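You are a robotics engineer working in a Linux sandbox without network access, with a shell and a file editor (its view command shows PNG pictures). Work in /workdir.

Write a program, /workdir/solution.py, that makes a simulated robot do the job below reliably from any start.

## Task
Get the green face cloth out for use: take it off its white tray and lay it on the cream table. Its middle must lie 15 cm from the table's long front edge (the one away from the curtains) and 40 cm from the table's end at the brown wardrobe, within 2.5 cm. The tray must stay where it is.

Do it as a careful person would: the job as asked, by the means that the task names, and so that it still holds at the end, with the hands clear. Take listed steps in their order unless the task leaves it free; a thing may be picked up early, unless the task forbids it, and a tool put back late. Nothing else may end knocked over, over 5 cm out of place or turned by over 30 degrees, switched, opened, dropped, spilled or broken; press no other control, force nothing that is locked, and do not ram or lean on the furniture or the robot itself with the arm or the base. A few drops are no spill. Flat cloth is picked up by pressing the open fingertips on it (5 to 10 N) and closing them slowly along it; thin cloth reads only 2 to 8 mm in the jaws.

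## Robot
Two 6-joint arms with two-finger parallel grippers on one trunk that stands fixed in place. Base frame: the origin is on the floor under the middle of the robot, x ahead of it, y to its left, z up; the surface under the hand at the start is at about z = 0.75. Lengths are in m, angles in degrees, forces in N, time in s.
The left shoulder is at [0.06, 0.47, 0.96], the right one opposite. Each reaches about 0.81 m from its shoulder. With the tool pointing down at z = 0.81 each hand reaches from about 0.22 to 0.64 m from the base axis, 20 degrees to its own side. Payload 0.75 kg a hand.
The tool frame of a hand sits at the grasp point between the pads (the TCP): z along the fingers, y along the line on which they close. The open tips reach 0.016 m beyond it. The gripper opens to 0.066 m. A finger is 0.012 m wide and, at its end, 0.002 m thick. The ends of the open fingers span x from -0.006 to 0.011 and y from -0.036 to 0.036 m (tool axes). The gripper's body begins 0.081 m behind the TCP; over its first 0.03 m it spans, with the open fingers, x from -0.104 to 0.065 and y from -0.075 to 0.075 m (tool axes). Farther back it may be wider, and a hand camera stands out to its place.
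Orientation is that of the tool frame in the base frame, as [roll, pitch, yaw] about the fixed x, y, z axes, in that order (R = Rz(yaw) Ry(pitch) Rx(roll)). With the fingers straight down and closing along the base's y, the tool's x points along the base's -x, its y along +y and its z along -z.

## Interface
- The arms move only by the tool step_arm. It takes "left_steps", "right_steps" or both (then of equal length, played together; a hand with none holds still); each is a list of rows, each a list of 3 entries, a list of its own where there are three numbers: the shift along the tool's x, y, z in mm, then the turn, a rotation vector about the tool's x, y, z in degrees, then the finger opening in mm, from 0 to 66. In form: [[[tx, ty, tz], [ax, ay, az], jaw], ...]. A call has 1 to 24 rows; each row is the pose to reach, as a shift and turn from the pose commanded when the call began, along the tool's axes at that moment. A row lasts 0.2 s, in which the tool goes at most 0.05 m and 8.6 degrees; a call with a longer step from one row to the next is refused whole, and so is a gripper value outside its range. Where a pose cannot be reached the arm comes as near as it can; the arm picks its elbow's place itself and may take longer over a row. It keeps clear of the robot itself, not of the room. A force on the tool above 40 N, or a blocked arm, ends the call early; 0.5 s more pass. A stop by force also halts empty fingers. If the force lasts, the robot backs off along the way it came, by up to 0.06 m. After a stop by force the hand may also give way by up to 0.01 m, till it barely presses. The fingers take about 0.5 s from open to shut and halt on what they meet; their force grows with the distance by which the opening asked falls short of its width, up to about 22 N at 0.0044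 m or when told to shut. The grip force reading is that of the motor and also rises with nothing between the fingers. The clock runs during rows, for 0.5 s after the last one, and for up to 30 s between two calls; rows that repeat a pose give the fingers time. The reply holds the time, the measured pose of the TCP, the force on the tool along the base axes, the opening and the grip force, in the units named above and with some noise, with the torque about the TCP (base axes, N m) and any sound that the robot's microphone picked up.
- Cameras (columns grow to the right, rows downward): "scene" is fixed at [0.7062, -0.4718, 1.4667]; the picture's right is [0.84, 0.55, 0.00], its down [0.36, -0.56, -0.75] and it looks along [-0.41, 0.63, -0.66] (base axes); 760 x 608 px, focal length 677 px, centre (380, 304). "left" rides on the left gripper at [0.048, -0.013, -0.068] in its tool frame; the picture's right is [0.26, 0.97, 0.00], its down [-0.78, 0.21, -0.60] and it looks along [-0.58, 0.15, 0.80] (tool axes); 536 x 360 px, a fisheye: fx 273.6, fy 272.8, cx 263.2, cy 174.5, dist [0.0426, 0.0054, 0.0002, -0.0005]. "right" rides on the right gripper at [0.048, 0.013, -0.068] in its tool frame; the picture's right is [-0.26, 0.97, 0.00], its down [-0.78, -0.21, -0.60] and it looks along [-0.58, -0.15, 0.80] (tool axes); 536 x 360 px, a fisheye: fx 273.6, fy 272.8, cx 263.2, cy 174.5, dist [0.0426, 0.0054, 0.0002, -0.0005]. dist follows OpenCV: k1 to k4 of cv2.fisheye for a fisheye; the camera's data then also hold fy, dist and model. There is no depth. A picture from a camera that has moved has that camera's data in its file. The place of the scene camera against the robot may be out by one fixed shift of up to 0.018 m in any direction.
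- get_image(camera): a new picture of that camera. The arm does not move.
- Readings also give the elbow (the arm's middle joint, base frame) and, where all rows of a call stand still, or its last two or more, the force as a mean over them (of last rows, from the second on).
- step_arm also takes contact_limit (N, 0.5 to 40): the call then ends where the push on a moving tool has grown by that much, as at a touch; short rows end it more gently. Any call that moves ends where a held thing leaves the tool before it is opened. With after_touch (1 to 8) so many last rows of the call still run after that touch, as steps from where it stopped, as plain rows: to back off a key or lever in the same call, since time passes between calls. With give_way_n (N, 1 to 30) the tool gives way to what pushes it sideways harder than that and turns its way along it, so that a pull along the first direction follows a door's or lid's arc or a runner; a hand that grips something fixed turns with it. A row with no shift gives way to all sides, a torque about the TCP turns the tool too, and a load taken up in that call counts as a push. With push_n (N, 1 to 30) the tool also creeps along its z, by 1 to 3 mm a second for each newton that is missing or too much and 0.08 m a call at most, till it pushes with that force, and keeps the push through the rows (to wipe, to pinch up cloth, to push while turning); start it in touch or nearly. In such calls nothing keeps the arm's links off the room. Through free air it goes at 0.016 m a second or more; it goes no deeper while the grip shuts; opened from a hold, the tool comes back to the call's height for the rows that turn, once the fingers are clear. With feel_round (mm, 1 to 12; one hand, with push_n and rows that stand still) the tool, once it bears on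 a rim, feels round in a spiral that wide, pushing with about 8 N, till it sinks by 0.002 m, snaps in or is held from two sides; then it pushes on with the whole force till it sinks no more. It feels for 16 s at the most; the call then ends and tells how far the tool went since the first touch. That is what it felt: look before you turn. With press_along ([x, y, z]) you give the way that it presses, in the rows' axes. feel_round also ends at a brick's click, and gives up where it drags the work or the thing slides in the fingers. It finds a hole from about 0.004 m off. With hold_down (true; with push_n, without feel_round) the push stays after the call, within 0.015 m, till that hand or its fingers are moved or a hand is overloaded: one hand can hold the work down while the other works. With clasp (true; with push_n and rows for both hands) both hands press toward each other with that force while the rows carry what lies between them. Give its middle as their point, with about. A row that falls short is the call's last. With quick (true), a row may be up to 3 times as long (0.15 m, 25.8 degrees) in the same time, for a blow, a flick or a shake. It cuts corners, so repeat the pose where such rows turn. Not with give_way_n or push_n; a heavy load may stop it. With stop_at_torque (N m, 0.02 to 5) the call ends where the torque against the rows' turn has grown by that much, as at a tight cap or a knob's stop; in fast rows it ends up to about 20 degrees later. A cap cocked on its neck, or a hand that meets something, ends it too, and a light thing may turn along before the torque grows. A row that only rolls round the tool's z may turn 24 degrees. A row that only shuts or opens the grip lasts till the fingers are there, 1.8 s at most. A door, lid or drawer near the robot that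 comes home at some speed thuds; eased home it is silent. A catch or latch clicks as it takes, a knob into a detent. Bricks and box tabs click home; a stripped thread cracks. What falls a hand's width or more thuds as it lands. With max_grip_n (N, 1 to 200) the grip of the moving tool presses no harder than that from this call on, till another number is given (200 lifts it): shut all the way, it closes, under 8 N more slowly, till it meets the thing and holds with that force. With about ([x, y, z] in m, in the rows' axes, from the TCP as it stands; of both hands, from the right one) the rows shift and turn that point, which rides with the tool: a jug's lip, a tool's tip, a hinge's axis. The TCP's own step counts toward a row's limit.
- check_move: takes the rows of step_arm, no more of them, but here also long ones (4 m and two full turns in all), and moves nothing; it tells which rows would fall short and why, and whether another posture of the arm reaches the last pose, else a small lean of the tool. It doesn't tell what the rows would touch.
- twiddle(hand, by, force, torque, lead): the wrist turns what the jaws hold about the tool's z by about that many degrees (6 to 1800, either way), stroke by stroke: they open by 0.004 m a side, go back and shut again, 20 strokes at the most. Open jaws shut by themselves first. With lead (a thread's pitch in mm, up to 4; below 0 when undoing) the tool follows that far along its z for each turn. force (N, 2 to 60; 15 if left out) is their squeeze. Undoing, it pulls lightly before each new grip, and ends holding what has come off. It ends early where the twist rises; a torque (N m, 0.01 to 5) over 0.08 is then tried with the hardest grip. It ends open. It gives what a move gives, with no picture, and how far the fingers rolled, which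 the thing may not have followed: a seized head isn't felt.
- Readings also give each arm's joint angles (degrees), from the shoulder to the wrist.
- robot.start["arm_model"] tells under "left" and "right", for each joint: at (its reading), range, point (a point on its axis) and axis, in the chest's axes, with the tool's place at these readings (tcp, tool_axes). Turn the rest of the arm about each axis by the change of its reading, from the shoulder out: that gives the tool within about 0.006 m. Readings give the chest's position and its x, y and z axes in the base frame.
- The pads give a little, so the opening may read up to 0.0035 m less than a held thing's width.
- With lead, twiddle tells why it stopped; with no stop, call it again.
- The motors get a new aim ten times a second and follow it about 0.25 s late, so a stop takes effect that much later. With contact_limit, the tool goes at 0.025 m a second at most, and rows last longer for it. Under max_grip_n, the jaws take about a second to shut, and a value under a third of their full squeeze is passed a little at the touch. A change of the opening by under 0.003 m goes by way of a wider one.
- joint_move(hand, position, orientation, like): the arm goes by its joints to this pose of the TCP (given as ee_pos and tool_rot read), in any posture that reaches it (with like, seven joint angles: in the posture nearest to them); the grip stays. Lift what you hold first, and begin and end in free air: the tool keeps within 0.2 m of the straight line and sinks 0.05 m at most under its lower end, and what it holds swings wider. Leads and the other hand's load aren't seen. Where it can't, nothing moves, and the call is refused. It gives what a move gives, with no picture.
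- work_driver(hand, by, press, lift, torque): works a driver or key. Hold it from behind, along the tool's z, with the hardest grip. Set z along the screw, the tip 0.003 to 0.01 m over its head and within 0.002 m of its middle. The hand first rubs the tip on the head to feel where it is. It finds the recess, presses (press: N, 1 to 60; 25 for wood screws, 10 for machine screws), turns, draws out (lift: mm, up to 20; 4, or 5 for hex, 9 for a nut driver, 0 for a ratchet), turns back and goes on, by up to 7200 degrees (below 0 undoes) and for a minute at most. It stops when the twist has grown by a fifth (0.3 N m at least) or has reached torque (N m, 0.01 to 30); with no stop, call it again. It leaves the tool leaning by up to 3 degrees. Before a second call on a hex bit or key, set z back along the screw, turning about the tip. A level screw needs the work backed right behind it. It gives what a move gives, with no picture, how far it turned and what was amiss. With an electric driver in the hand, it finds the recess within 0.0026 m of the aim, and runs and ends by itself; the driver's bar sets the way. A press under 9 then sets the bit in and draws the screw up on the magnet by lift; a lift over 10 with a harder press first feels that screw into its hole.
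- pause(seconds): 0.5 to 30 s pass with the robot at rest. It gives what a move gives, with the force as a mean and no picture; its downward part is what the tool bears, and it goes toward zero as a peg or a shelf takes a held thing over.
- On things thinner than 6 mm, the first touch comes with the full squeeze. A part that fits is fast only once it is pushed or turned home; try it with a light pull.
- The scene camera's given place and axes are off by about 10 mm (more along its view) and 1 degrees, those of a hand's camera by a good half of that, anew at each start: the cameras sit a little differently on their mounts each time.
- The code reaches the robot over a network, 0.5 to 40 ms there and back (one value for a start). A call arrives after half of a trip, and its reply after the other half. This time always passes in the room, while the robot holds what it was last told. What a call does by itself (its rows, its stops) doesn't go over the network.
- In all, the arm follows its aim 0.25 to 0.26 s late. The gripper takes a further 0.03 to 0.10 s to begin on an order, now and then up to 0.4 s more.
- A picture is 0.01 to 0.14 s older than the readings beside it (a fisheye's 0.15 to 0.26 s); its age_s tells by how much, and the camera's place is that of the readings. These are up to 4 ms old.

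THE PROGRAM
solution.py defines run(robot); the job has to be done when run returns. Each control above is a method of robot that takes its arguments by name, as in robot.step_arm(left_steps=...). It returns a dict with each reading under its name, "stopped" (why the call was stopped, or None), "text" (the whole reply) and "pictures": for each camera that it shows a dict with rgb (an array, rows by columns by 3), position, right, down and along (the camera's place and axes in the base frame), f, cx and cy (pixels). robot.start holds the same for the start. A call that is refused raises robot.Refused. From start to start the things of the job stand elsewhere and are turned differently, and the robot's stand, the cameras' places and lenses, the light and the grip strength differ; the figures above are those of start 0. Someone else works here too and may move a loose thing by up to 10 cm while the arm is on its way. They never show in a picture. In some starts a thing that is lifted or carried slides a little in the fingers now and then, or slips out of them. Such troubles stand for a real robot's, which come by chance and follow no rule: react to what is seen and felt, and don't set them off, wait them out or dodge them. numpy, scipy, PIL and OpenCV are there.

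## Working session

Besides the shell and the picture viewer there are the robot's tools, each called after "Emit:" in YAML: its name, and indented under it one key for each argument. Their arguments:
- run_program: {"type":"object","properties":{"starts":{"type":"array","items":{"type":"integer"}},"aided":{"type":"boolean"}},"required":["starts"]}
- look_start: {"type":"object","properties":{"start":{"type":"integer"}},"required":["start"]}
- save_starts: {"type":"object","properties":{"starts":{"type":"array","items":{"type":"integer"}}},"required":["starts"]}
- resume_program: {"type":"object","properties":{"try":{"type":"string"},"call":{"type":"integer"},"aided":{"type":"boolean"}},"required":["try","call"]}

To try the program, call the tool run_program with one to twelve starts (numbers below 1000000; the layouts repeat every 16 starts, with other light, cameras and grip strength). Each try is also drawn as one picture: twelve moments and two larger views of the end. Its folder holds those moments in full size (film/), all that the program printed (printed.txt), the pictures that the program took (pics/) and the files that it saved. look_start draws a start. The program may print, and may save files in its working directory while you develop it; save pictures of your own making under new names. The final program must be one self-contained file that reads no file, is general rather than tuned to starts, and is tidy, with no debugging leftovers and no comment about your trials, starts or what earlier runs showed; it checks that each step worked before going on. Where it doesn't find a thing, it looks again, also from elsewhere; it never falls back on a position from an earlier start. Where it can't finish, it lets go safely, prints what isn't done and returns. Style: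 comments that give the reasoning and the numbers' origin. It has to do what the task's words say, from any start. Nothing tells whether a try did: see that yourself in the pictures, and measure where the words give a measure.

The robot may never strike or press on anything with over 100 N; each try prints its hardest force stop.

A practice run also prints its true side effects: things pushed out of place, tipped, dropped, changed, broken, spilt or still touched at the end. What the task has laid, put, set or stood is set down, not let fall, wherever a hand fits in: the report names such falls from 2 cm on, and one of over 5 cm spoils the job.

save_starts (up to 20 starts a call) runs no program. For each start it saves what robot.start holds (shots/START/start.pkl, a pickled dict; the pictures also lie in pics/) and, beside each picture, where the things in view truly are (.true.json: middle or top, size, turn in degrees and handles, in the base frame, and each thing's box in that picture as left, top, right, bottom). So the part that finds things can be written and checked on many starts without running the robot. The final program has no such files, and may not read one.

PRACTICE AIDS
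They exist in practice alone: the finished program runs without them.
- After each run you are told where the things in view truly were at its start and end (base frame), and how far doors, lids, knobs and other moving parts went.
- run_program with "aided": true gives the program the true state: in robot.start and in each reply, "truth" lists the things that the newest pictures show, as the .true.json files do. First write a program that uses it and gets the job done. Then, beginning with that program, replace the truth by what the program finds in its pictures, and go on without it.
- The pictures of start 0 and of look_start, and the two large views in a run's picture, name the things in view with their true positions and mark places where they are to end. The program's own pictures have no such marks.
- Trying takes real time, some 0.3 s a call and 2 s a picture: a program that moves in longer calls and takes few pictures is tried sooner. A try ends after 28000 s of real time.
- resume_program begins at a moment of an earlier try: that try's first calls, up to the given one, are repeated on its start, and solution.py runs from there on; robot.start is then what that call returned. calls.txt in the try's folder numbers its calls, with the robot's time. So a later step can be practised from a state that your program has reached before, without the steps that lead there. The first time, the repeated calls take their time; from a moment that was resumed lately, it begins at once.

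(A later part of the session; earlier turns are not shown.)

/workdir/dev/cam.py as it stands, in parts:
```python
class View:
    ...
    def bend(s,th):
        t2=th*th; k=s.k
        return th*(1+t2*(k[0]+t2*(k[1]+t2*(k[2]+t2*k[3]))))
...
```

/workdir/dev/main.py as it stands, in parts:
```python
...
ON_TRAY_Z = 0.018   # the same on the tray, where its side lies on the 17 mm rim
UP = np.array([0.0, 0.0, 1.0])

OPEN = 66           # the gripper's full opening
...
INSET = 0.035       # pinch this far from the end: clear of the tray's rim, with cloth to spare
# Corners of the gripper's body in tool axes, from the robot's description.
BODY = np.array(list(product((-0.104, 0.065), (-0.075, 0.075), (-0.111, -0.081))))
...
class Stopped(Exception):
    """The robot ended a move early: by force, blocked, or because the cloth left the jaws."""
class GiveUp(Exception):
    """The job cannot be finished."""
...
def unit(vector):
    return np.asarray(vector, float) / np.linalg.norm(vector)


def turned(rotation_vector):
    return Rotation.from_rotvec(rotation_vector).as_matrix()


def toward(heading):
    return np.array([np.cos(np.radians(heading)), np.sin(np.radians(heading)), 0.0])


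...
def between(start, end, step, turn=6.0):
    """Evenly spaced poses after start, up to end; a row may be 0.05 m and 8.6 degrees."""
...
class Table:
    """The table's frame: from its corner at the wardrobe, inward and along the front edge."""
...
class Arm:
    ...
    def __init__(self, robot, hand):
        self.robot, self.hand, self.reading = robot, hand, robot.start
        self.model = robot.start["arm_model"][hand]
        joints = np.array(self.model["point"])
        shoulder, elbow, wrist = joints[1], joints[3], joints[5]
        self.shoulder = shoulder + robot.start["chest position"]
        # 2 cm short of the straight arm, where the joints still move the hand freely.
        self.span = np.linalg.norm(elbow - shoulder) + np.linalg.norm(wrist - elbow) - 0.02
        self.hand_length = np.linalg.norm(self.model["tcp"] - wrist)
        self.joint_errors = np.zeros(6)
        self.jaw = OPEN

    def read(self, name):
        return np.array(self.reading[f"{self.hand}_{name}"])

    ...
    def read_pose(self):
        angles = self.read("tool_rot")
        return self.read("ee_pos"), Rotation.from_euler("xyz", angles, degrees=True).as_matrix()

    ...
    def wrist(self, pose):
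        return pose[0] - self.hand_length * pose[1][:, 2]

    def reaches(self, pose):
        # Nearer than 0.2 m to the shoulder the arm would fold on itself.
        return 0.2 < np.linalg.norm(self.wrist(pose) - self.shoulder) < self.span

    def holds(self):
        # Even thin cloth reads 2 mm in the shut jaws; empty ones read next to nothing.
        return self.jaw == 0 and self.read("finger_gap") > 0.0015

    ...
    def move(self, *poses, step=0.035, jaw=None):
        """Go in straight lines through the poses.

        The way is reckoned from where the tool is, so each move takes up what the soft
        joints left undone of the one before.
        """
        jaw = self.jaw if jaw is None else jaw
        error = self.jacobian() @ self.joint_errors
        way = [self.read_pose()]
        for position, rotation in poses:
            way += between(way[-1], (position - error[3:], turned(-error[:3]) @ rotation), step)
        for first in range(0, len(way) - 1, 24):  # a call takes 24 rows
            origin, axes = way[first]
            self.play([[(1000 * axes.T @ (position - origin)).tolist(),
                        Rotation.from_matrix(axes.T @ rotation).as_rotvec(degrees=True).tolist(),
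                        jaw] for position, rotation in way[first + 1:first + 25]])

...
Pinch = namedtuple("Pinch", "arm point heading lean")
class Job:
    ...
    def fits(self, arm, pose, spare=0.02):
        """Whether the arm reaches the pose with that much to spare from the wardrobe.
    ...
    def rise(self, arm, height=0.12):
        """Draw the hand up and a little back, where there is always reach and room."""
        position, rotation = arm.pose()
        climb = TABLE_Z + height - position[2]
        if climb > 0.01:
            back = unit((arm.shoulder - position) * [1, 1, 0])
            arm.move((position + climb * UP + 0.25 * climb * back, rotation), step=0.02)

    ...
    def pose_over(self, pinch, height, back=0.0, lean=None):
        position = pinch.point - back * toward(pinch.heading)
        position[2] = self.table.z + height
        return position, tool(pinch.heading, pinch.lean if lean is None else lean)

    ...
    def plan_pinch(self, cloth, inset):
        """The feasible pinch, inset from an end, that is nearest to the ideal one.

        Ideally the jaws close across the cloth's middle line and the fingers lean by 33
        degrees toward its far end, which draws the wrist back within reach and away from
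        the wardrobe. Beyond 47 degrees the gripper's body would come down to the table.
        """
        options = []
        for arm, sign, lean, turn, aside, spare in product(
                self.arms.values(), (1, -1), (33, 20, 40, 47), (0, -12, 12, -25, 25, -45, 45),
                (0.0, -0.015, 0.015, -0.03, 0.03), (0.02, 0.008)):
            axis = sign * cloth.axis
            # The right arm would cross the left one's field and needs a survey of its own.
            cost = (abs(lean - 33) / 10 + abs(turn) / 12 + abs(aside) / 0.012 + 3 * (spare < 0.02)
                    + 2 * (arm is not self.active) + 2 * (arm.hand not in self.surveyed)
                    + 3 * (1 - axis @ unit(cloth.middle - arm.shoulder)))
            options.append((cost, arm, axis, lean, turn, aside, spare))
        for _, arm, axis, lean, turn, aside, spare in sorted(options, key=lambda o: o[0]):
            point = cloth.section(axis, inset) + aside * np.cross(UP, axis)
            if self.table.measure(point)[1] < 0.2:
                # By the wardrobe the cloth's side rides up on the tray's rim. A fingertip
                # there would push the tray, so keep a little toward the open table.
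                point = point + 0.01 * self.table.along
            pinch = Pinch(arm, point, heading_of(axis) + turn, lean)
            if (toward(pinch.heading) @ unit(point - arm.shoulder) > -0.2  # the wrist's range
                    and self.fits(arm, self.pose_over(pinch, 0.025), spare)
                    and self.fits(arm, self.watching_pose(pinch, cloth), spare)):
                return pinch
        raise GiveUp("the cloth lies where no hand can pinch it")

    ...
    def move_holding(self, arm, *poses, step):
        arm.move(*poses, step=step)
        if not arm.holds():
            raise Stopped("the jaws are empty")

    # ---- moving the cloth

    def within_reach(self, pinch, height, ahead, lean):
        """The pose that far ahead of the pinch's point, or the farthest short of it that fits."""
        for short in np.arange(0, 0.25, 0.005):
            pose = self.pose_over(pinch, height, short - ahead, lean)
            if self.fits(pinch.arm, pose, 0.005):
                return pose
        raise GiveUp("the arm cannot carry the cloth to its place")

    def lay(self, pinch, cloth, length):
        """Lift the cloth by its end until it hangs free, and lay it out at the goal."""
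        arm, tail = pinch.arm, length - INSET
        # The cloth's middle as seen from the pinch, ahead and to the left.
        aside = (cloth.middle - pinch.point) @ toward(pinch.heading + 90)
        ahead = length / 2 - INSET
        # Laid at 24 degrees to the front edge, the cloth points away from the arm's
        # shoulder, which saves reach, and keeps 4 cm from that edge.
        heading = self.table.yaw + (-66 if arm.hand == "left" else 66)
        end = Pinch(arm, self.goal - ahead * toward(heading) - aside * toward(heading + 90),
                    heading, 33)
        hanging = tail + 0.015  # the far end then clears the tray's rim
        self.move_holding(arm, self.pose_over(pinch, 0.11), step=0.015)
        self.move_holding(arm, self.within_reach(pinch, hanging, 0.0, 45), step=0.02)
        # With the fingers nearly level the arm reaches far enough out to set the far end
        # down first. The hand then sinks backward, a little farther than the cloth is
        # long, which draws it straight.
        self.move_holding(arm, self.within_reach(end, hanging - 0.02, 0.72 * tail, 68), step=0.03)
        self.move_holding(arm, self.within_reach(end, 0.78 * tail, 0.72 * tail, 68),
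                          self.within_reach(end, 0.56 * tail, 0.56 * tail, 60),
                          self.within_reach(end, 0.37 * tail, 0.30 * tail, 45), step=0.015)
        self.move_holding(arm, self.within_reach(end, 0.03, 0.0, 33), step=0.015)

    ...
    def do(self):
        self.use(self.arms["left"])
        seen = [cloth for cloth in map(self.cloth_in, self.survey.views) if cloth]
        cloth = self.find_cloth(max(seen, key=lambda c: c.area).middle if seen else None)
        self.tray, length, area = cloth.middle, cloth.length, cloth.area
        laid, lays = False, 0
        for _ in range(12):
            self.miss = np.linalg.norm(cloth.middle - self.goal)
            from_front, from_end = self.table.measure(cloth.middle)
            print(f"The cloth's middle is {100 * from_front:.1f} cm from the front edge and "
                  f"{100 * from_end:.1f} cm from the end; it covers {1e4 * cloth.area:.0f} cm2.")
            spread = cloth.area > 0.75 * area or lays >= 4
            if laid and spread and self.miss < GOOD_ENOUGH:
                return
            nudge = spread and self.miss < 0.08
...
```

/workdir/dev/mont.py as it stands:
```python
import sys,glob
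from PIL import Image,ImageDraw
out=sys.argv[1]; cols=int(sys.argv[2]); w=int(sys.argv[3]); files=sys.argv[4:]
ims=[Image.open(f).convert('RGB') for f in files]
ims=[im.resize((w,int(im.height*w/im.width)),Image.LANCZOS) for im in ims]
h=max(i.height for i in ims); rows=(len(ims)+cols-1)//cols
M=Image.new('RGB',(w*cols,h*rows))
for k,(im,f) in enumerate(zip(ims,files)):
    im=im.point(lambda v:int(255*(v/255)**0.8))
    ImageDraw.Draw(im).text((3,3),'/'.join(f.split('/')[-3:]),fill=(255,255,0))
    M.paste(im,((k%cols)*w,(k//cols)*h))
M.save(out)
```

View /workdir/runs/008_start27/film.png

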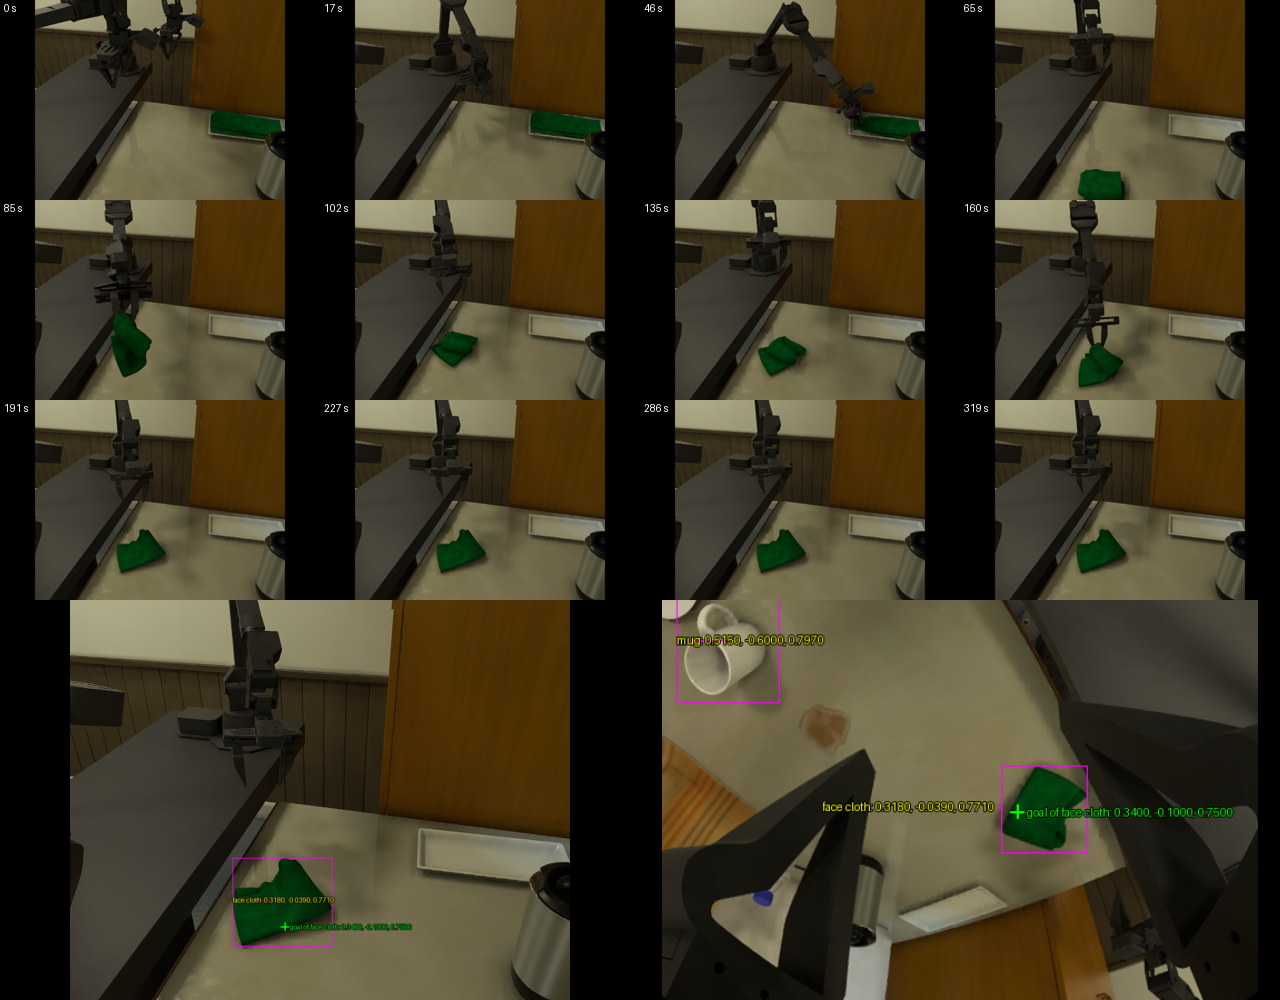

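```bash
cd /workdir; sed -n 28,110p runs/008_start27/calls.txt | tr '\n' ';'; echo; ls runs/008_start27/pics/*.png | xargs -n1 basename | tr '\n' ' '
```

```text
28 31.1 s get_image;29 32.3 s step_arm;30 33.0 s step_arm;31 33.0 s get_image;32 34.2 s step_arm;33 37.5 s step_arm;34 46.2 s step_arm;35 47.9 s step_arm;36 50.4 s step_arm;37 53.8 s step_arm;38 55.4 s step_arm;39 56.5 s step_arm;40 57.5 s step_arm;41 59.0 s step_arm;42 59.9 s step_arm;43 63.8 s step_arm;44 64.5 s step_arm;45 64.5 s get_image;46 67.2 s step_arm;47 67.9 s step_arm;48 67.9 s get_image;49 69.4 s step_arm;50 70.1 s step_arm;51 70.1 s get_image;52 71.4 s step_arm;53 74.7 s step_arm;54 78.7 s step_arm;55 80.2 s step_arm;56 82.9 s step_arm;57 84.6 s step_arm;58 88.7 s step_arm;59 90.7 s step_arm;60 91.6 s step_arm;61 92.9 s step_arm;62 94.4 s step_arm;63 95.3 s step_arm;64 96.0 s step_arm;65 98.0 s step_arm;66 98.7 s step_arm;67 98.7 s get_image;68 101.0 s step_arm;69 101.7 s step_arm;70 101.7 s get_image;71 103.1 s step_arm;72 103.8 s step_arm;73 103.8 s get_image;74 105.2 s step_arm;75 108.5 s step_arm;76 117.8 s step_arm;77 119.3 s step_arm;78 121.6 s step_arm;79 124.0 s step_arm;80 127.8 s step_arm;81 129.6 s step_arm;82 131.3 s step_arm;83 132.8 s step_arm;84 133.7 s step_arm;85 135.4 s step_arm;86 136.1 s step_arm;87 136.1 s get_image;88 138.5 s step_arm;89 139.2 s step_arm;90 139.2 s get_image;91 140.6 s step_arm;92 141.3 s step_arm;93 141.3 s get_image;94 142.7 s step_arm;95 146.0 s step_arm;96 150.1 s step_arm;97 151.8 s step_arm;98 154.1 s step_arm;99 155.8 s step_arm;100 160.2 s step_arm;101 162.0 s step_arm;102 163.5 s step_arm;103 164.8 s step_arm;104 165.7 s step_arm;105 166.6 s step_arm;106 167.3 s step_arm;107 168.0 s step_arm;108 168.0 s get_image;109 169.6 s step_arm;110 170.3 s step_arm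;
000_left.png 000_right.png 000_scene.png 005_left.png 008_left.png 012_left.png 015_left.png 019_left.png 022_left.png 026_left.png 030_left.png 033_left.png 037_left.png 055_left.png 058_left.png 062_left.png 082_left.png 086_left.png 089_left.png 107_left.png 110_left.png 113_left.png 131_left.png 135_left.png 138_left.png 141_left.png 152_left.png 156_left.png 159_left.png 170_left.png 173_left.png 176_left.png 187_left.png 191_left.png 194_left.png 205_left.png 208_left.png 211_left.png 222_left.png 225_left.png 228_left.png 240_left.png 243_left.png 246_left.png 258_left.png 262_left.png 265_left.png 277_left.png 
```

```bash
cd /workdir; cat runs/008_start27/printed.txt; cd runs/008_start27/pics; cd /workdir; P=runs/008_start27/pics; python3 dev/mont.py pics/m.png 4 480 $P/037_left.png $P/055_left.png $P/058_left.png $P/062_left.png $P/082_left.png $P/086_left.png $P/107_left.png $P/110_left.png $P/131_left.png $P/135_left.png $P/141_left.png $P/152_left.png
```

```text
The cloth's middle is 48.2 cm from the front edge and 10.5 cm from the end; it covers 314 cm2.
The cloth's middle is 18.2 cm from the front edge and 51.0 cm from the end; it covers 177 cm2.
The cloth's middle is 10.0 cm from the front edge and 32.1 cm from the end; it covers 188 cm2.
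The cloth's middle is 13.4 cm from the front edge and 35.5 cm from the end; it covers 193 cm2.
The cloth's middle is 12.4 cm from the front edge and 36.2 cm from the end; it covers 196 cm2.
The cloth's middle is 12.5 cm from the front edge and 36.5 cm from the end; it covers 198 cm2.
The cloth's middle is 12.7 cm from the front edge and 36.6 cm from the end; it covers 200 cm2.
The cloth's middle is 12.8 cm from the front edge and 36.6 cm from the end; it covers 204 cm2.
The cloth's middle is 12.9 cm from the front edge and 36.8 cm from the end; it covers 207 cm2.
The cloth's middle is 12.9 cm from the front edge and 36.5 cm from the end; it covers 206 cm2.
The cloth's middle is 13.2 cm from the front edge and 36.8 cm from the end; it covers 215 cm2.
The cloth's middle is 13.2 cm from the front edge and 36.9 cm from the end; it covers 216 cm2.
Not done: the cloth could not be brought to its place.
```

View /workdir/pics/m.png

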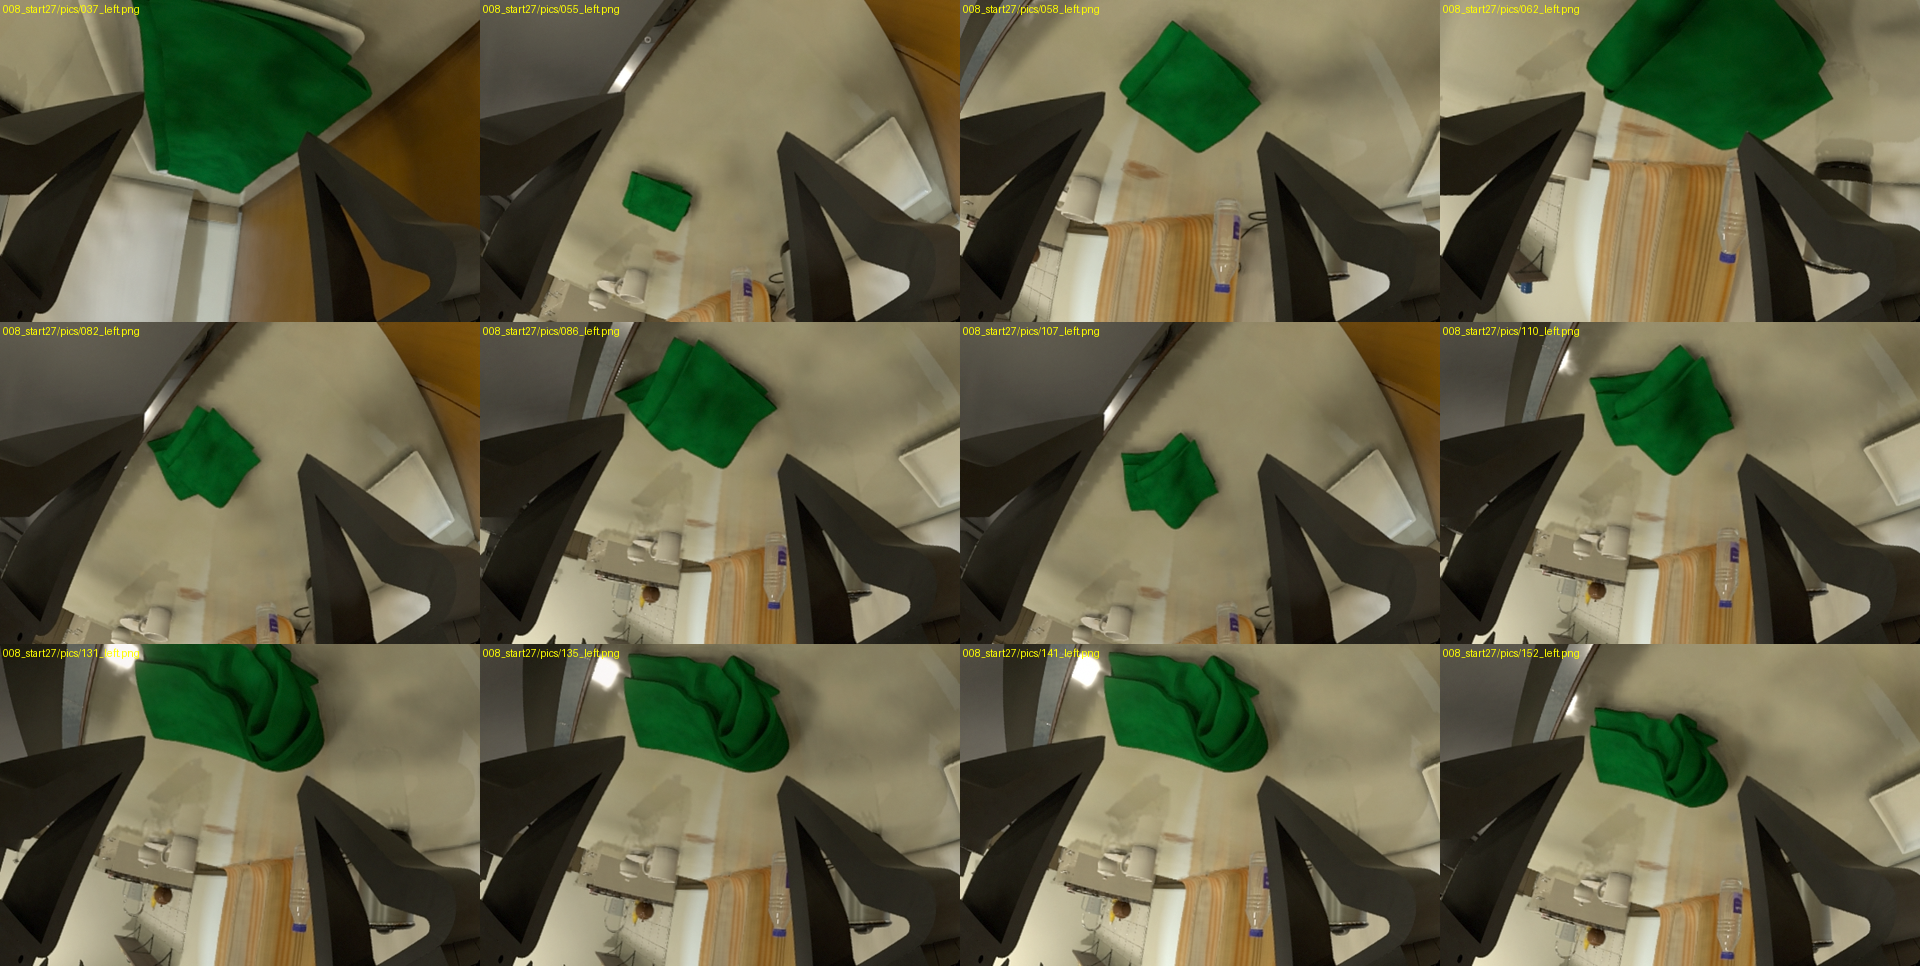

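```bash
cd /workdir/dev; cat > wrap.py <<'E'


# ---- development wrapper
import pickle as _pk
class _Proxy:
    def __init__(self, robot):
        self._r = robot; self.start = robot.start; self.Refused = robot.Refused; self.n = 0
        self.log = open('log.txt', 'w'); self.saved = []
    def _note(self, name, kw, r):
        self.n += 1
        h = 'right' if 'right_steps' in kw or kw.get('camera') == 'right' else 'left'
        rows = kw.get(h + '_steps', [])
        tr = [t['centre'] for t in r.get('truth', []) if t['name'] == 'face cloth']
        if name == 'step_arm':
            self.log.write(f"{self.n} t={r['time_s']} {h} n={len(rows)} jaw={rows[-1][2]} {'P' if 'push_n' in kw else ''} pos={np.round(r[h+'_ee_pos'],3).tolist()} gap={r[h+'_finger_gap']} grip={r[h+'_grip_force']} F={r[h+'_contact_force']} stop={r['stopped']} cloth={tr}\n")
            extra = [l for l in r['text'].split('\n') if not l.startswith(('left_', 'right_', 'time_s', 'chest'))]
            if extra: self.log.write('      ' + ' | '.join(extra)[:400] + '\n')
        else:
            self.log.write(f"{self.n} image {kw} cloth={tr}\n")
        self.log.flush()
        return r
    def step_arm(self, **kw):
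        kw = HOOK(self, kw) if 'HOOK' in globals() else kw
        return self._note('step_arm', kw, self._r.step_arm(**kw))
    def get_image(self, **kw):
        r = self._note('get_image', kw, self._r.get_image(**kw))
        return r
    def __getattr__(self, k):
        return getattr(self._r, k)
_run = run
def run(robot):
    _run(_Proxy(robot))
E
sed 's/for _ in range(12):/for _ in range(1):/' main.py | cat - wrap.py > ../solution.py
```

```text
(no output)
```

Emit:
run_program:
  starts: [27]
  aided: true

```text
start 27: the program ran to its end; ended at 70 s after 50 calls; force stops 0; side effects: none; picture: runs/009_start27/film.png
truly, at the start (base frame, m): face cloth middle [0.674, 0.193, 0.764]; table front strip top [0.32, -0.366, 0.75], turned -90.0 degrees; right wardrobe door middle [0.444, 0.54, 1.231], turned to 0.0 degrees (shut 0.0, open 86.0); white tray middle [0.676, 0.179, 0.758], turned -87.0 degrees
truly, at the end (base frame, m): face cloth middle [0.358, -0.133, 0.765]; table front strip top [0.32, -0.366, 0.75], turned -90.0 degrees; mug middle [0.515, -0.6, 0.797], turned -125.0 degrees; white tray middle [0.676, 0.179, 0.758], turned -87.0 degrees
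truly, parts that move: right wardrobe door turns from 0 (shut) to 86 (open) degrees: 0 at the start, 0 to 0 on the way, 0 at the end; kettle switch turns from 0 (shut) to 14 (open) degrees: 0 at the start, 0 to 0 on the way, 0 at the end
The cloth's middle is 48.2 cm from the front edge and 10.5 cm from the end; it covers 313 cm2.
Not done: the cloth could not be brought to its place.
```

```bash
cd /workdir; ls runs/009_start27; sed -n '/^29 /,$p' runs/009_start27/log.txt | cut -c1-420
```

```text
calls.txt
film
film.png
log.txt
pics
printed.txt
solution.py
29 t=32.3 left n=3 jaw=66.0  pos=[0.557, 0.195, 0.825] gap=0.066 grip=0.2 F=[-13.4, 9.4, 3.1] stop=None cloth=[[0.674, 0.193, 0.764]]
      left joints allow a turn about the tool's z of: [230.0, -110.0]
30 t=33.0 left n=1 jaw=66.0  pos=[0.558, 0.195, 0.824] gap=0.066 grip=0.0 F=[-14.1, 9.3, 3.9] stop=None cloth=[[0.674, 0.193, 0.764]]
      left joints allow a turn about the tool's z of: [230.0, -110.0]
31 image {'camera': 'left'} cloth=[[0.674, 0.193, 0.764]]
32 t=34.2 left n=3 jaw=56  pos=[0.574, 0.194, 0.799] gap=0.056 grip=0.0 F=[-15.6, 9.7, 5.7] stop=None cloth=[[0.674, 0.193, 0.764]]
      left joints allow a turn about the tool's z of: [240.0, -110.0]
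33 t=37.5 left n=14 jaw=56.0 P pos=[0.578, 0.192, 0.777] gap=0.0558 grip=0.1 F=[-12.8, 8.7, 11.8] stop=None cloth=[[0.675, 0.191, 0.763]]
      left joints allow a turn about the tool's z of: [240.0, -100.0]
34 t=42.6 left n=13 jaw=0.0 P pos=[0.582, 0.19, 0.777] gap=0.012 grip=31.4 F=[-12.7, 9.3, 11.3] stop=None cloth=[[0.675, 0.188, 0.764]]
      left joints allow a turn about the tool's z of: [240.0, -100.0]
35 t=44.3 left n=6 jaw=0.0  pos=[0.569, 0.197, 0.814] gap=0.0116 grip=30.9 F=[-3.2, 1.7, -8.0] stop=None cloth=[[0.658, 0.189, 0.775]]
      left joints allow a turn about the tool's z of: [230.0, -110.0]
36 t=46.9 left n=10 jaw=0.0  pos=[0.577, 0.19, 0.997] gap=0.0116 grip=30.7 F=[0.4, 0.7, -8.8] stop=None cloth=[[0.61, 0.181, 0.915]]
      left joints allow a turn about the tool's z of: [230.0, -110.0]
37 t=50.2 left n=14 jaw=0.0  pos=[0.364, -0.158, 0.995] gap=0.0115 grip=29.4 F=[-5.1, 10.8, 8.8] stop=None cloth=[[0.359, -0.204, 0.916]]
      left joints allow a turn about the tool's z of: [280.0, -110.0]
38 t=51.9 left n=16 jaw=0.0  pos=[0.374, -0.171, 0.933] gap=0.0115 grip=29.8 F=[-8.0, 8.6, 11.2] stop=None cloth=[[0.372, -0.202, 0.852]]
      left hand out of reach, approached as far as the arm can: row 6 (row 6: joint 6 at its end (1 is at the shoulder); short by 0.013 m and 2.0 degrees) | left joints allow a turn about the tool's z of: [350.0, -20.0]
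39 t=52.8 left n=16 jaw=0.0  pos=[0.371, -0.164, 0.916] gap=0.0115 grip=29.4 F=[2.9, -4.8, -7.0] stop=None cloth=[[0.369, -0.192, 0.836]]
      left hand out of reach, approached as far as the arm can: row 2 (row 2: joint 6 at its end (1 is at the shoulder); short by 0.015 m and 2.0 degrees) | left joints allow a turn about the tool's z of: [350.0, -20.0]
40 t=55.5 left n=11 jaw=0.0  pos=[0.34, -0.091, 0.795] gap=0.0115 grip=29.5 F=[-2.0, 1.3, 4.3] stop=None cloth=[[0.358, -0.139, 0.767]]
      left joints allow a turn about the tool's z of: [350.0, 0.0]
41 t=61.8 left n=3 jaw=56.0  pos=[0.339, -0.089, 0.792] gap=0.0566 grip=0.1 F=[-5.9, 10.5, 4.7] stop=None cloth=[[0.359, -0.137, 0.765]]
      left joints allow a turn about the tool's z of: [350.0, 0.0]
42 t=63.4 left n=5 jaw=56.0  pos=[0.33, -0.071, 0.841] gap=0.0566 grip=0.1 F=[7.9, -17.2, -8.0] stop=None cloth=[[0.358, -0.133, 0.765]]
      left hand out of reach, approached as far as the arm can: row 5 (row 5: joint 4, 6 at its end (1 is at the shoulder); short by 0.008 m and 1.0 degrees) | left joints allow a turn about the tool's z of: [350.0, 0.0]
43 t=64.3 left n=1 jaw=66.0  pos=[0.33, -0.07, 0.841] gap=0.066 grip=0.1 F=[8.1, -17.2, -7.3] stop=None cloth=[[0.358, -0.133, 0.765]]
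      left joints allow a turn about the tool's z of: [350.0, 0.0]
44 t=65.2 left n=2 jaw=66.0  pos=[0.328, -0.064, 0.872] gap=0.066 grip=0.0 F=[8.8, -17.7, -5.3] stop=None cloth=[[0.358, -0.133, 0.765]]
      left joints allow a turn about the tool's z of: [350.0, 0.0]
45 t=66.1 left n=8 jaw=66.0  pos=[0.318, -0.041, 0.892] gap=0.066 grip=0.1 F=[8.3, -17.4, -4.4] stop=None cloth=[[0.358, -0.133, 0.765]]
      left hand out of reach, approached as far as the arm can: row 2 (row 2: joint 4, 6 at its end (1 is at the shoulder); short by 0.031 m and 4.0 degrees) | left joints allow a turn about the tool's z of: [350.0, 0.0]
46 t=66.8 left n=1 jaw=66.0  pos=[0.318, -0.041, 0.892] gap=0.066 grip=0.0 F=[8.5, -17.0, -5.5] stop=None cloth=[[0.358, -0.133, 0.765]]
      left joints allow a turn about the tool's z of: [350.0, 0.0]
47 image {'camera': 'left'} cloth=[[0.358, -0.133, 0.765]]
48 t=69.4 left n=6 jaw=66.0  pos=[0.31, -0.02, 0.913] gap=0.066 grip=0.0 F=[5.9, -11.1, -5.0] stop=None cloth=[[0.358, -0.133, 0.765]]
      left hand out of reach, approached as far as the arm can: row 2 (row 2: joint 4, 6 at its end (1 is at the shoulder); short by 0.03 m and 5.0 degrees) | left joints allow a turn about the tool's z of: [350.0, 0.0]
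49 t=70.1 left n=1 jaw=66.0  pos=[0.31, -0.02, 0.913] gap=0.066 grip=0.0 F=[4.6, -8.9, -6.3] stop=None cloth=[[0.358, -0.133, 0.765]]
      left joints allow a turn about the tool's z of: [350.0, 0.0]
50 image {'camera': 'left'} cloth=[[0.358, -0.133, 0.765]]
```

View /workdir/runs/009_start27/film.png

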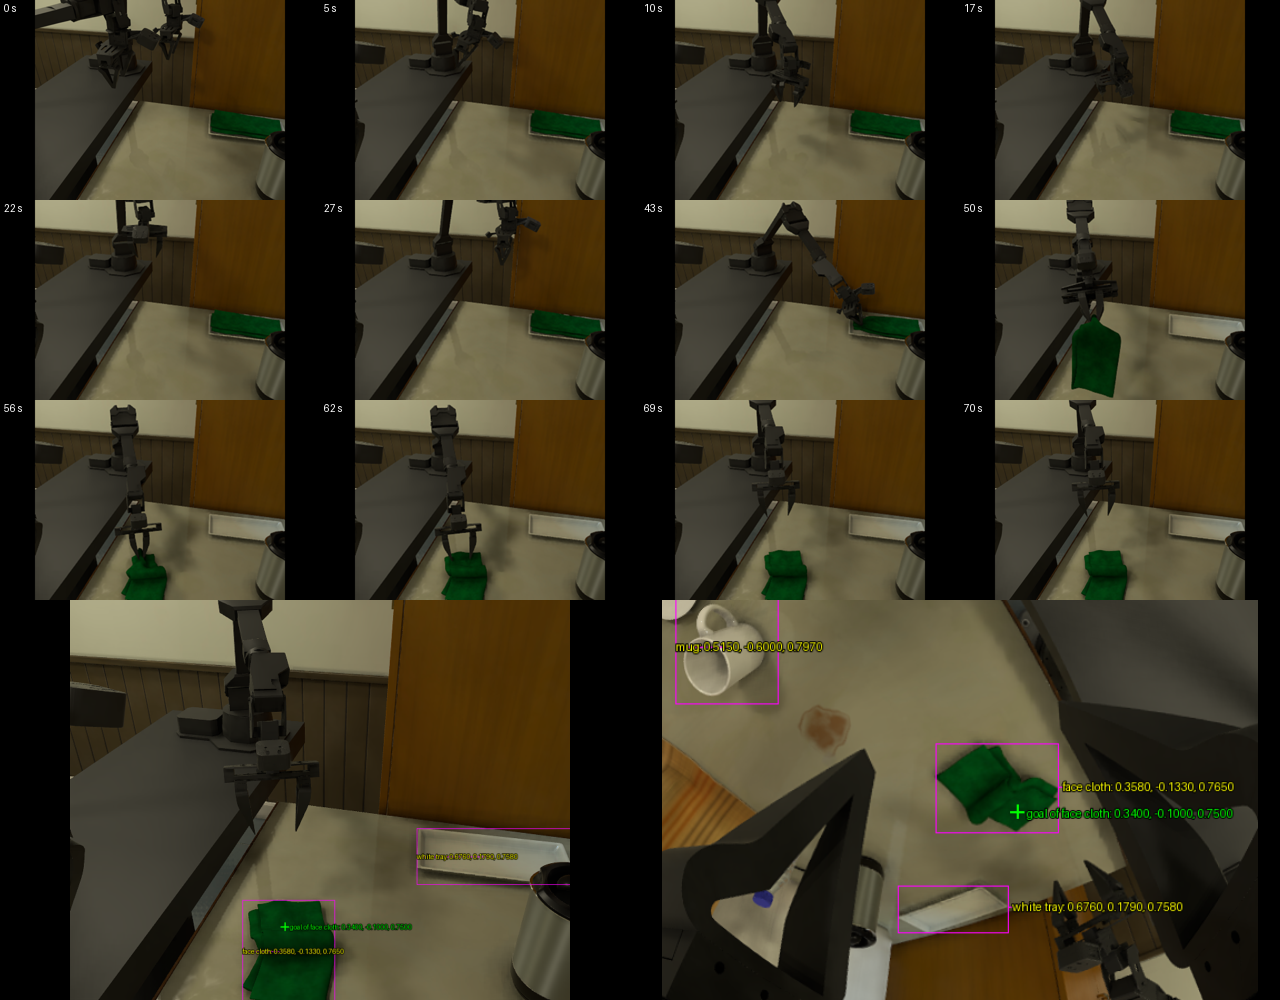

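```bash
cd /workdir/dev; grep -c "out of reach" ../runs/009_start27/log.txt; sed -n '1,/^29 /p' ../runs/009_start27/log.txt | grep -n "out of reach" | cut -c1-250; python3 - <<'E'
import pickle
s=pickle.load(open('../shots/11/start.pkl','rb'))
m=s['arm_model']['left']
for k in m: print(k,m[k])
print(s['text'][-600:])
E
python3 - <<'E'
s=open('/workdir/dev/main.py').read()
old=s[s.index("        # 2 cm short of the straight arm"):s.index("        self.hand_length =")]
s=s.replace(old,"""        self.span = np.linalg.norm(elbow - shoulder) + np.linalg.norm(wrist - elbow)
""")
old=s[s.index("    def reaches(self, pose):"):s.index("    def holds(self):")]
s=s.replace(old,'''    def bend(self, pose):
        """How far the hand is bent down from the forearm, which is as long as the upper arm."""
        line, fingers = self.wrist(pose) - self.shoulder, pose[1][:, 2]
        distance = np.linalg.norm(line)
        forearm = np.arcsin(line[2] / distance) - np.arccos(min(distance / self.span, 1))
        return np.degrees(forearm - np.arctan2(fingers[2], fingers @ unit(line * LEVEL)))

    def bent(self, pose):
        """The pose, with the fingers tipped down as far as the least bend demands."""
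        dip = turned(np.radians(0.5) * unit(np.cross(UP, pose[0] - self.shoulder)))
        for _ in range(90):
            if self.bend(pose) < LEAST_BEND:
                pose = pose[0], dip @ pose[1]
        return pose

    def reaches(self, pose):
        # Nearer than 0.2 m to the shoulder the arm would fold on itself; in the last 2 cm
        # of its span the elbow hardly moves the hand.
        return (0.2 < np.linalg.norm(self.wrist(pose) - self.shoulder) < self.span - 0.02
                and self.bend(pose) >= LEAST_BEND)

''')
s=s.replace('''        for position, rotation in poses:
            way += between(way[-1], (position - error[3:], turned(-error[:3]) @ rotation), step)
''','''        for position, rotation in poses:
            for via in between(way[-1], (position - error[3:], turned(-error[:3]) @ rotation), step):
                way += between(way[-1], self.bent(via), 0.045, 8)
''')
s=s.replace('''UP = np.array([0.0, 0.0, 1.0])
''','''UP, LEVEL = np.array([0.0, 0.0, 1.0]), np.array([1.0, 1.0, 0.0])
''')
s=s.replace('''# Corners of the gripper's body''','''# A wrist that straightens spins the forearm round to its joint's end. The joints are soft
# and misread by up to 6 degrees, so the wrist is kept bent by well over twice that.
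LEAST_BEND = 15
# Corners of the gripper's body''')
s=s.replace("* [1, 1, 0]","* LEVEL")
old=s[s.index("    def within_reach("):s.index("    def lay(")]
s=s.replace(old,'''    def within_reach(self, pinch, height, ahead, lean):
        """The pose that far ahead of the pinch's point, or the farthest short of it that fits."""
        for short in np.arange(0, 0.25, 0.005):
            pose = pinch.arm.bent(self.pose_over(pinch, height, short - ahead, lean))
            if self.fits(pinch.arm, pose, 0.005):
                return pose
        raise GiveUp("the arm cannot carry the cloth to its place")

''')
s=s.replace('''        arm.move(*poses, step=step)
        if not arm.holds():
            raise Stopped("the jaws are empty")
''','''        arm.move(*poses, step=step)
        if not arm.holds():
            raise Stopped("the jaws are empty")
        if "out of reach" in arm.reading["text"]:
            raise Stopped("the arm fell short")
''')
s=s.replace("        ahead = length / 2 - INSET\n","        ahead = length / 2 - INSET - 0.007  # the gathered ridge takes up that much\n")
s=s.replace("0.72 * tail, 68)","0.72 * tail, 63)").replace("0.56 * tail, 60)","0.56 * tail, 55)")
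open('/workdir/dev/main.py','w').write(s)
E
cat > t_k.py <<'E'
import pickle,types
exec(open('main.py').read())
np.set_printoptions(precision=3,suppress=True,linewidth=200)
for st in (1,2,3,5,7,9):
    S=pickle.load(open(f'../runs/005_start{st}/shots.pkl','rb'))
    robot=types.SimpleNamespace(start=pickle.load(open(f'../shots/{st}/start.pkl','rb')))
    job=Job(robot)
    if st==1:
      for s in S:
        if s['cam'] in job.arms:
            a=job.arms[s['cam']]; a.reading=s['read']; print(s['tag'],round(a.bend(a.read_pose())),a.read('joint angles'))
a=job.arms['left']
for y in (0.25,0.30):
    job.survey.table=Table(0.195,y,0,0.75); job.survey.wardrobe=0.245
    tail=0.28-INSET; end=Pinch(a,job.goal-0.098*toward(-66),-66,33)
    for L in (68,63):
      for h,ah,lean in [(tail-0.005,0.72*tail,L),(0.78*tail,0.72*tail,L),(0.56*tail,0.56*tail,L-8),(0.37*tail,0.3*tail,45),(0.03,0,33)]:
        p0=job.pose_over(end,h,-ah,lean); p=job.within_reach(end,h,ah,lean)
        print(y,lean,'bend asked',round(a.bend(p0)),'-> short',round(1000*np.linalg.norm(p[0]-p0[0])),'lean',round(np.degrees(np.arccos(-p[1][2,2]))),'bend',round(a.bend(p)))
E
python3 t_k.py
```

```text
5
at [42.15, 15.04, 0.0, 87.6, 0.17, 77.42, 42.34]
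range [[-175.0, 175.0], [-104.0, 70.0], [0.0, 0.0], [2.0, 178.0], [-175.0, 175.0], [-105.0, 126.0], [-175.0, 175.0]]
point [[0.06, 0.47, -0.0481], [0.06, 0.47, 0.0], [0.06, 0.47, 0.0], [0.1604, 0.3791, 0.2743], [0.305, 0.2482, 0.2305], [0.3774, 0.1827, 0.2086], [0.3771, 0.1826, 0.1038]]
axis [[0.0, 0.0, -1.0], [0.6711, 0.7414, 0.0], [0.0, 0.0, 0.0], [0.6711, 0.7414, 0.0], [-0.7234, 0.6548, 0.2189], [0.6706, 0.7418, -0.0029], [0.0027, 0.0014, 1.0]]
slides [False, False, False, False, False, False, False]
tcp [0.3769, 0.1824, 0.0088]
tool_axes [[-1.0, -0.0047, 0.0019], [-0.0048, 1.0, -0.0014], [-0.0019, -0.0014, -1.0]]
, 0.7, -0.3]
left_ft_torque: [-0.03, 0.06, -0.01]
left_finger_gap: 0.066
left_grip_force: 0.1
left_joint angles: [42.2, 15.0, 0.0, 87.6, 0.2, 77.4, 42.3]
left_elbow: [0.1607, 0.3774, 1.232]
right_ee_pos: [0.3993, -0.1235, 0.97]
right_tool_rot: [-179.4, -0.5, -179.9]
right_contact_force: [-0.1, -1.1, 0.1]
right_ft_torque: [0.01, -0.05, -0.03]
right_finger_gap: 0.0659
right_grip_force: 0.1
right_joint angles: [45.6, 27.0, 0.0, 68.8, 0.0, 85.0, 45.5]
right_elbow: [0.1923, -0.3353, 1.202]
chest position: [-0.0, -0.0002, 0.9603]
chest axes: [[1.0, -0.0002, 0.0], [0.0002, 1.0, 0.0], [0.0, 0.0, 1.0]]
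start 87 [51.2 13.2  0.  81.4 -0.1 86.2 51. ]
start 84 [43.2 18.   0.  79.2  0.1 83.5 43.1]
cal 113 [ 54.2   8.9   0.   75.2   3.2 112.4   9.8]
cal 107 [ 46.3  12.7   0.   72.1  -2.6 106.6 -14.1]
cal 100 [ 55.2  10.5   0.   72.7  -4.  100.  -45.1]
cal 102 [ 43.8   0.8   0.   81.8  -8.7 101.1 -68.2]
cal 98 [ 10.6 -21.3   0.  103.2   0.7  97.7 -79.3]
cal 108 [ 56.3  24.5   0.   58.5   1.1 107.8   6.7]
cal 97 [60.4 31.4  0.  51.6  0.  96.6 -1.6]
cal 84 [53.6 28.3  0.  92.7  3.3 83.5  6.8]
cal 63 [ 56.8  27.1   0.   89.1   4.6  62.7 125.3]
cal 88 [ 58.5  23.1   0.   66.6   4.4  87.9 118.8]
cal 99 [48.5 14.1  0.  81.2 16.5 98.6 48.4]
cal 79 [53.2 16.2  0.  78.2 -7.6 79.2 54.2]
near 49 [ 43.2  32.3   0.   80.4 -21.5  50.4  54. ]
near 35 [ 39.9  41.4   0.   76.9 -32.5  39.6  60.4]
press 30 [ 38.7  50.    0.   72.4 -35.8  34.9  63.7]
hang 45 [ 41.3  32.3   0.   66.1 -35.9  51.   56. ]
hang 98 [ 10.5 -21.9   0.  103.6   0.8  97.7 -79.3]
hang 98 [ 10.5 -21.9   0.  103.6   0.8  97.7 -79.3]
end 97 [60.1 29.5  0.  52.4  0.4 96.6 -1.6]
end 104 [ 59.8  19.5   0.   67.9  -3.7 103.4 -20.8]
end 98 [ 10.5 -22.1   0.  103.6   0.8  97.7 -79.4]
0.25 68 bend asked 17 -> short 0 lean 68 bend 17
0.25 68 bend asked 10 -> short 0 lean 65 bend 15
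0.25 60 bend asked 7 -> short 0 lean 56 bend 15
0.25 45 bend asked 16 -> short 0 lean 45 bend 16
0.25 33 bend asked 17 -> short 0 lean 33 bend 17
0.25 63 bend asked 27 -> short 10 lean 63 bend 23
0.25 63 bend asked 19 -> short 0 lean 63 bend 19
0.25 55 bend asked 16 -> short 0 lean 55 bend 16
0.25 45 bend asked 16 -> short 0 lean 45 bend 16
0.25 33 bend asked 17 -> short 0 lean 33 bend 17
0.3 68 bend asked 6 -> short 0 lean 63 bend 16
0.3 68 bend asked -1 -> short 0 lean 59 bend 16
0.3 60 bend asked -1 -> short 0 lean 51 bend 15
0.3 45 bend asked 9 -> short 0 lean 41 bend 15
0.3 33 bend asked 10 -> short 0 lean 30 bend 15
0.3 63 bend asked 15 -> short 0 lean 63 bend 16
0.3 63 bend asked 8 -> short 0 lean 59 bend 16
0.3 55 bend asked 7 -> short 0 lean 51 bend 15
0.3 45 bend asked 9 -> short 0 lean 41 bend 15
0.3 33 bend asked 10 -> short 0 lean 30 bend 15
```

```bash
cd /workdir/dev; python3 - <<'E'
s=open('main.py').read()
s=s.replace('''        for _ in range(90):
            if self.bend(pose) < LEAST_BEND:
                pose = pose[0], dip @ pose[1]
        return pose
''','''        for _ in range(180):
            if self.bend(pose) >= LEAST_BEND:
                break
            pose = pose[0], dip @ pose[1]
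        return pose
''')
s=s.replace("(33, 20, 40, 47)","(33, 20, 40, 47, 5)")
open('main.py','w').write(s)
w=open('wrap.py').read()
w=w.replace("if not l.startswith(('left_', 'right_', 'time_s', 'chest'))]","if not l.startswith(('left_', 'right_', 'time_s', 'chest', 'left joints allow', 'right joints allow')) and l.strip()]")
w=w.replace(" F={r[h+'_contact_force']}"," j={np.round(r[h+'_joint angles'][4:]).astype(int).tolist()}")
open('wrap.py','w').write(w)
E
cat main.py wrap.py > ../solution.py
```

```text
(no output)
```

Emit:
run_program:
  starts: [27,21,18]
  aided: true

```text
start 27: the program ran to its end; ended at 69 s after 45 calls; force stops 0; side effects: none; picture: runs/010_start27/film.png
truly, at the start (base frame, m): face cloth middle [0.674, 0.193, 0.764]; table front strip top [0.32, -0.366, 0.75], turned -90.0 degrees; right wardrobe door middle [0.444, 0.54, 1.231], turned to 0.0 degrees (shut 0.0, open 86.0); white tray middle [0.676, 0.179, 0.758], turned -87.0 degrees
truly, at the end (base frame, m): face cloth middle [0.338, -0.107, 0.757]; table front strip top [0.32, -0.366, 0.75], turned -90.0 degrees; mug middle [0.515, -0.6, 0.797], turned -125.0 degrees
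truly, parts that move: right wardrobe door turns from 0 (shut) to 86 (open) degrees: 0 at the start, 0 to 0 on the way, 0 at the end; kettle switch turns from 0 (shut) to 14 (open) degrees: 0 at the start, 0 to 0 on the way, 0 at the end
The cloth's middle is 48.1 cm from the front edge and 10.5 cm from the end; it covers 312 cm2.
The cloth's middle is 14.8 cm from the front edge and 40.8 cm from the end; it covers 313 cm2.
Done: the cloth lies 0.8 cm from its place, the hands are clear.

start 21: the program ran to its end; ended at 65 s after 46 calls; force stops 0; side effects: none; picture: runs/010_start21/film.png
truly, at the start (base frame, m): face cloth middle [0.674, 0.193, 0.764]; table front strip top [0.32, -0.366, 0.75], turned -90.0 degrees; white tray middle [0.676, 0.179, 0.758], turned -87.0 degrees; kettle lid middle [0.741, -0.103, 0.925], turned -13.0 degrees; right wardrobe door middle [0.444, 0.54, 1.231], turned to 0.0 degrees (shut 0.0, open 86.0); steel kettle middle [0.766, -0.108, 0.852], turned -13.0 degrees; kettle base middle [0.739, -0.102, 0.761], turned -13.0 degrees
truly, at the end (base frame, m): face cloth middle [0.333, -0.105, 0.757]; table front strip top [0.32, -0.366, 0.75], turned -90.0 degrees; mug middle [0.515, -0.6, 0.797], turned -125.0 degrees
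truly, parts that move: right wardrobe door turns from 0 (shut) to 86 (open) degrees: 0 at the start, 0 to 0 on the way, 0 at the end; kettle switch turns from 0 (shut) to 14 (open) degrees: 0 at the start, 0 to 0 on the way, 0 at the end
The cloth's middle is 48.0 cm from the front edge and 10.5 cm from the end; it covers 310 cm2.
The cloth's middle is 14.3 cm from the front edge and 40.6 cm from the end; it covers 316 cm2.
Done: the cloth lies 0.9 cm from its place, the hands are clear.

start 18: the program ran to its end; ended at 63 s after 45 calls; force stops 0; side effects: none; picture: runs/010_start18/film.png
truly, at the start (base frame, m): face cloth middle [0.674, 0.142, 0.764]; table front strip top [0.32, -0.416, 0.75], turned -90.0 degrees; white tray middle [0.676, 0.129, 0.758], turned -88.0 degrees; right wardrobe door middle [0.444, 0.49, 1.231], turned to 0.0 degrees (shut 0.0, open 86.0); kettle lid middle [0.741, -0.153, 0.925], turned -13.0 degrees
truly, at the end (base frame, m): face cloth middle [0.337, -0.155, 0.758]; table front strip top [0.32, -0.416, 0.75], turned -90.0 degrees
truly, parts that move: right wardrobe door turns from 0 (shut) to 86 (open) degrees: 0 at the start, 0 to 0 on the way, 0 at the end; kettle switch turns from 0 (shut) to 14 (open) degrees: 0 at the start, 0 to 0 on the way, 0 at the end
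The cloth's middle is 47.8 cm from the front edge and 10.4 cm from the end; it covers 302 cm2.
The cloth's middle is 14.5 cm from the front edge and 40.3 cm from the end; it covers 306 cm2.
Done: the cloth lies 0.6 cm from its place, the hands are clear.
```

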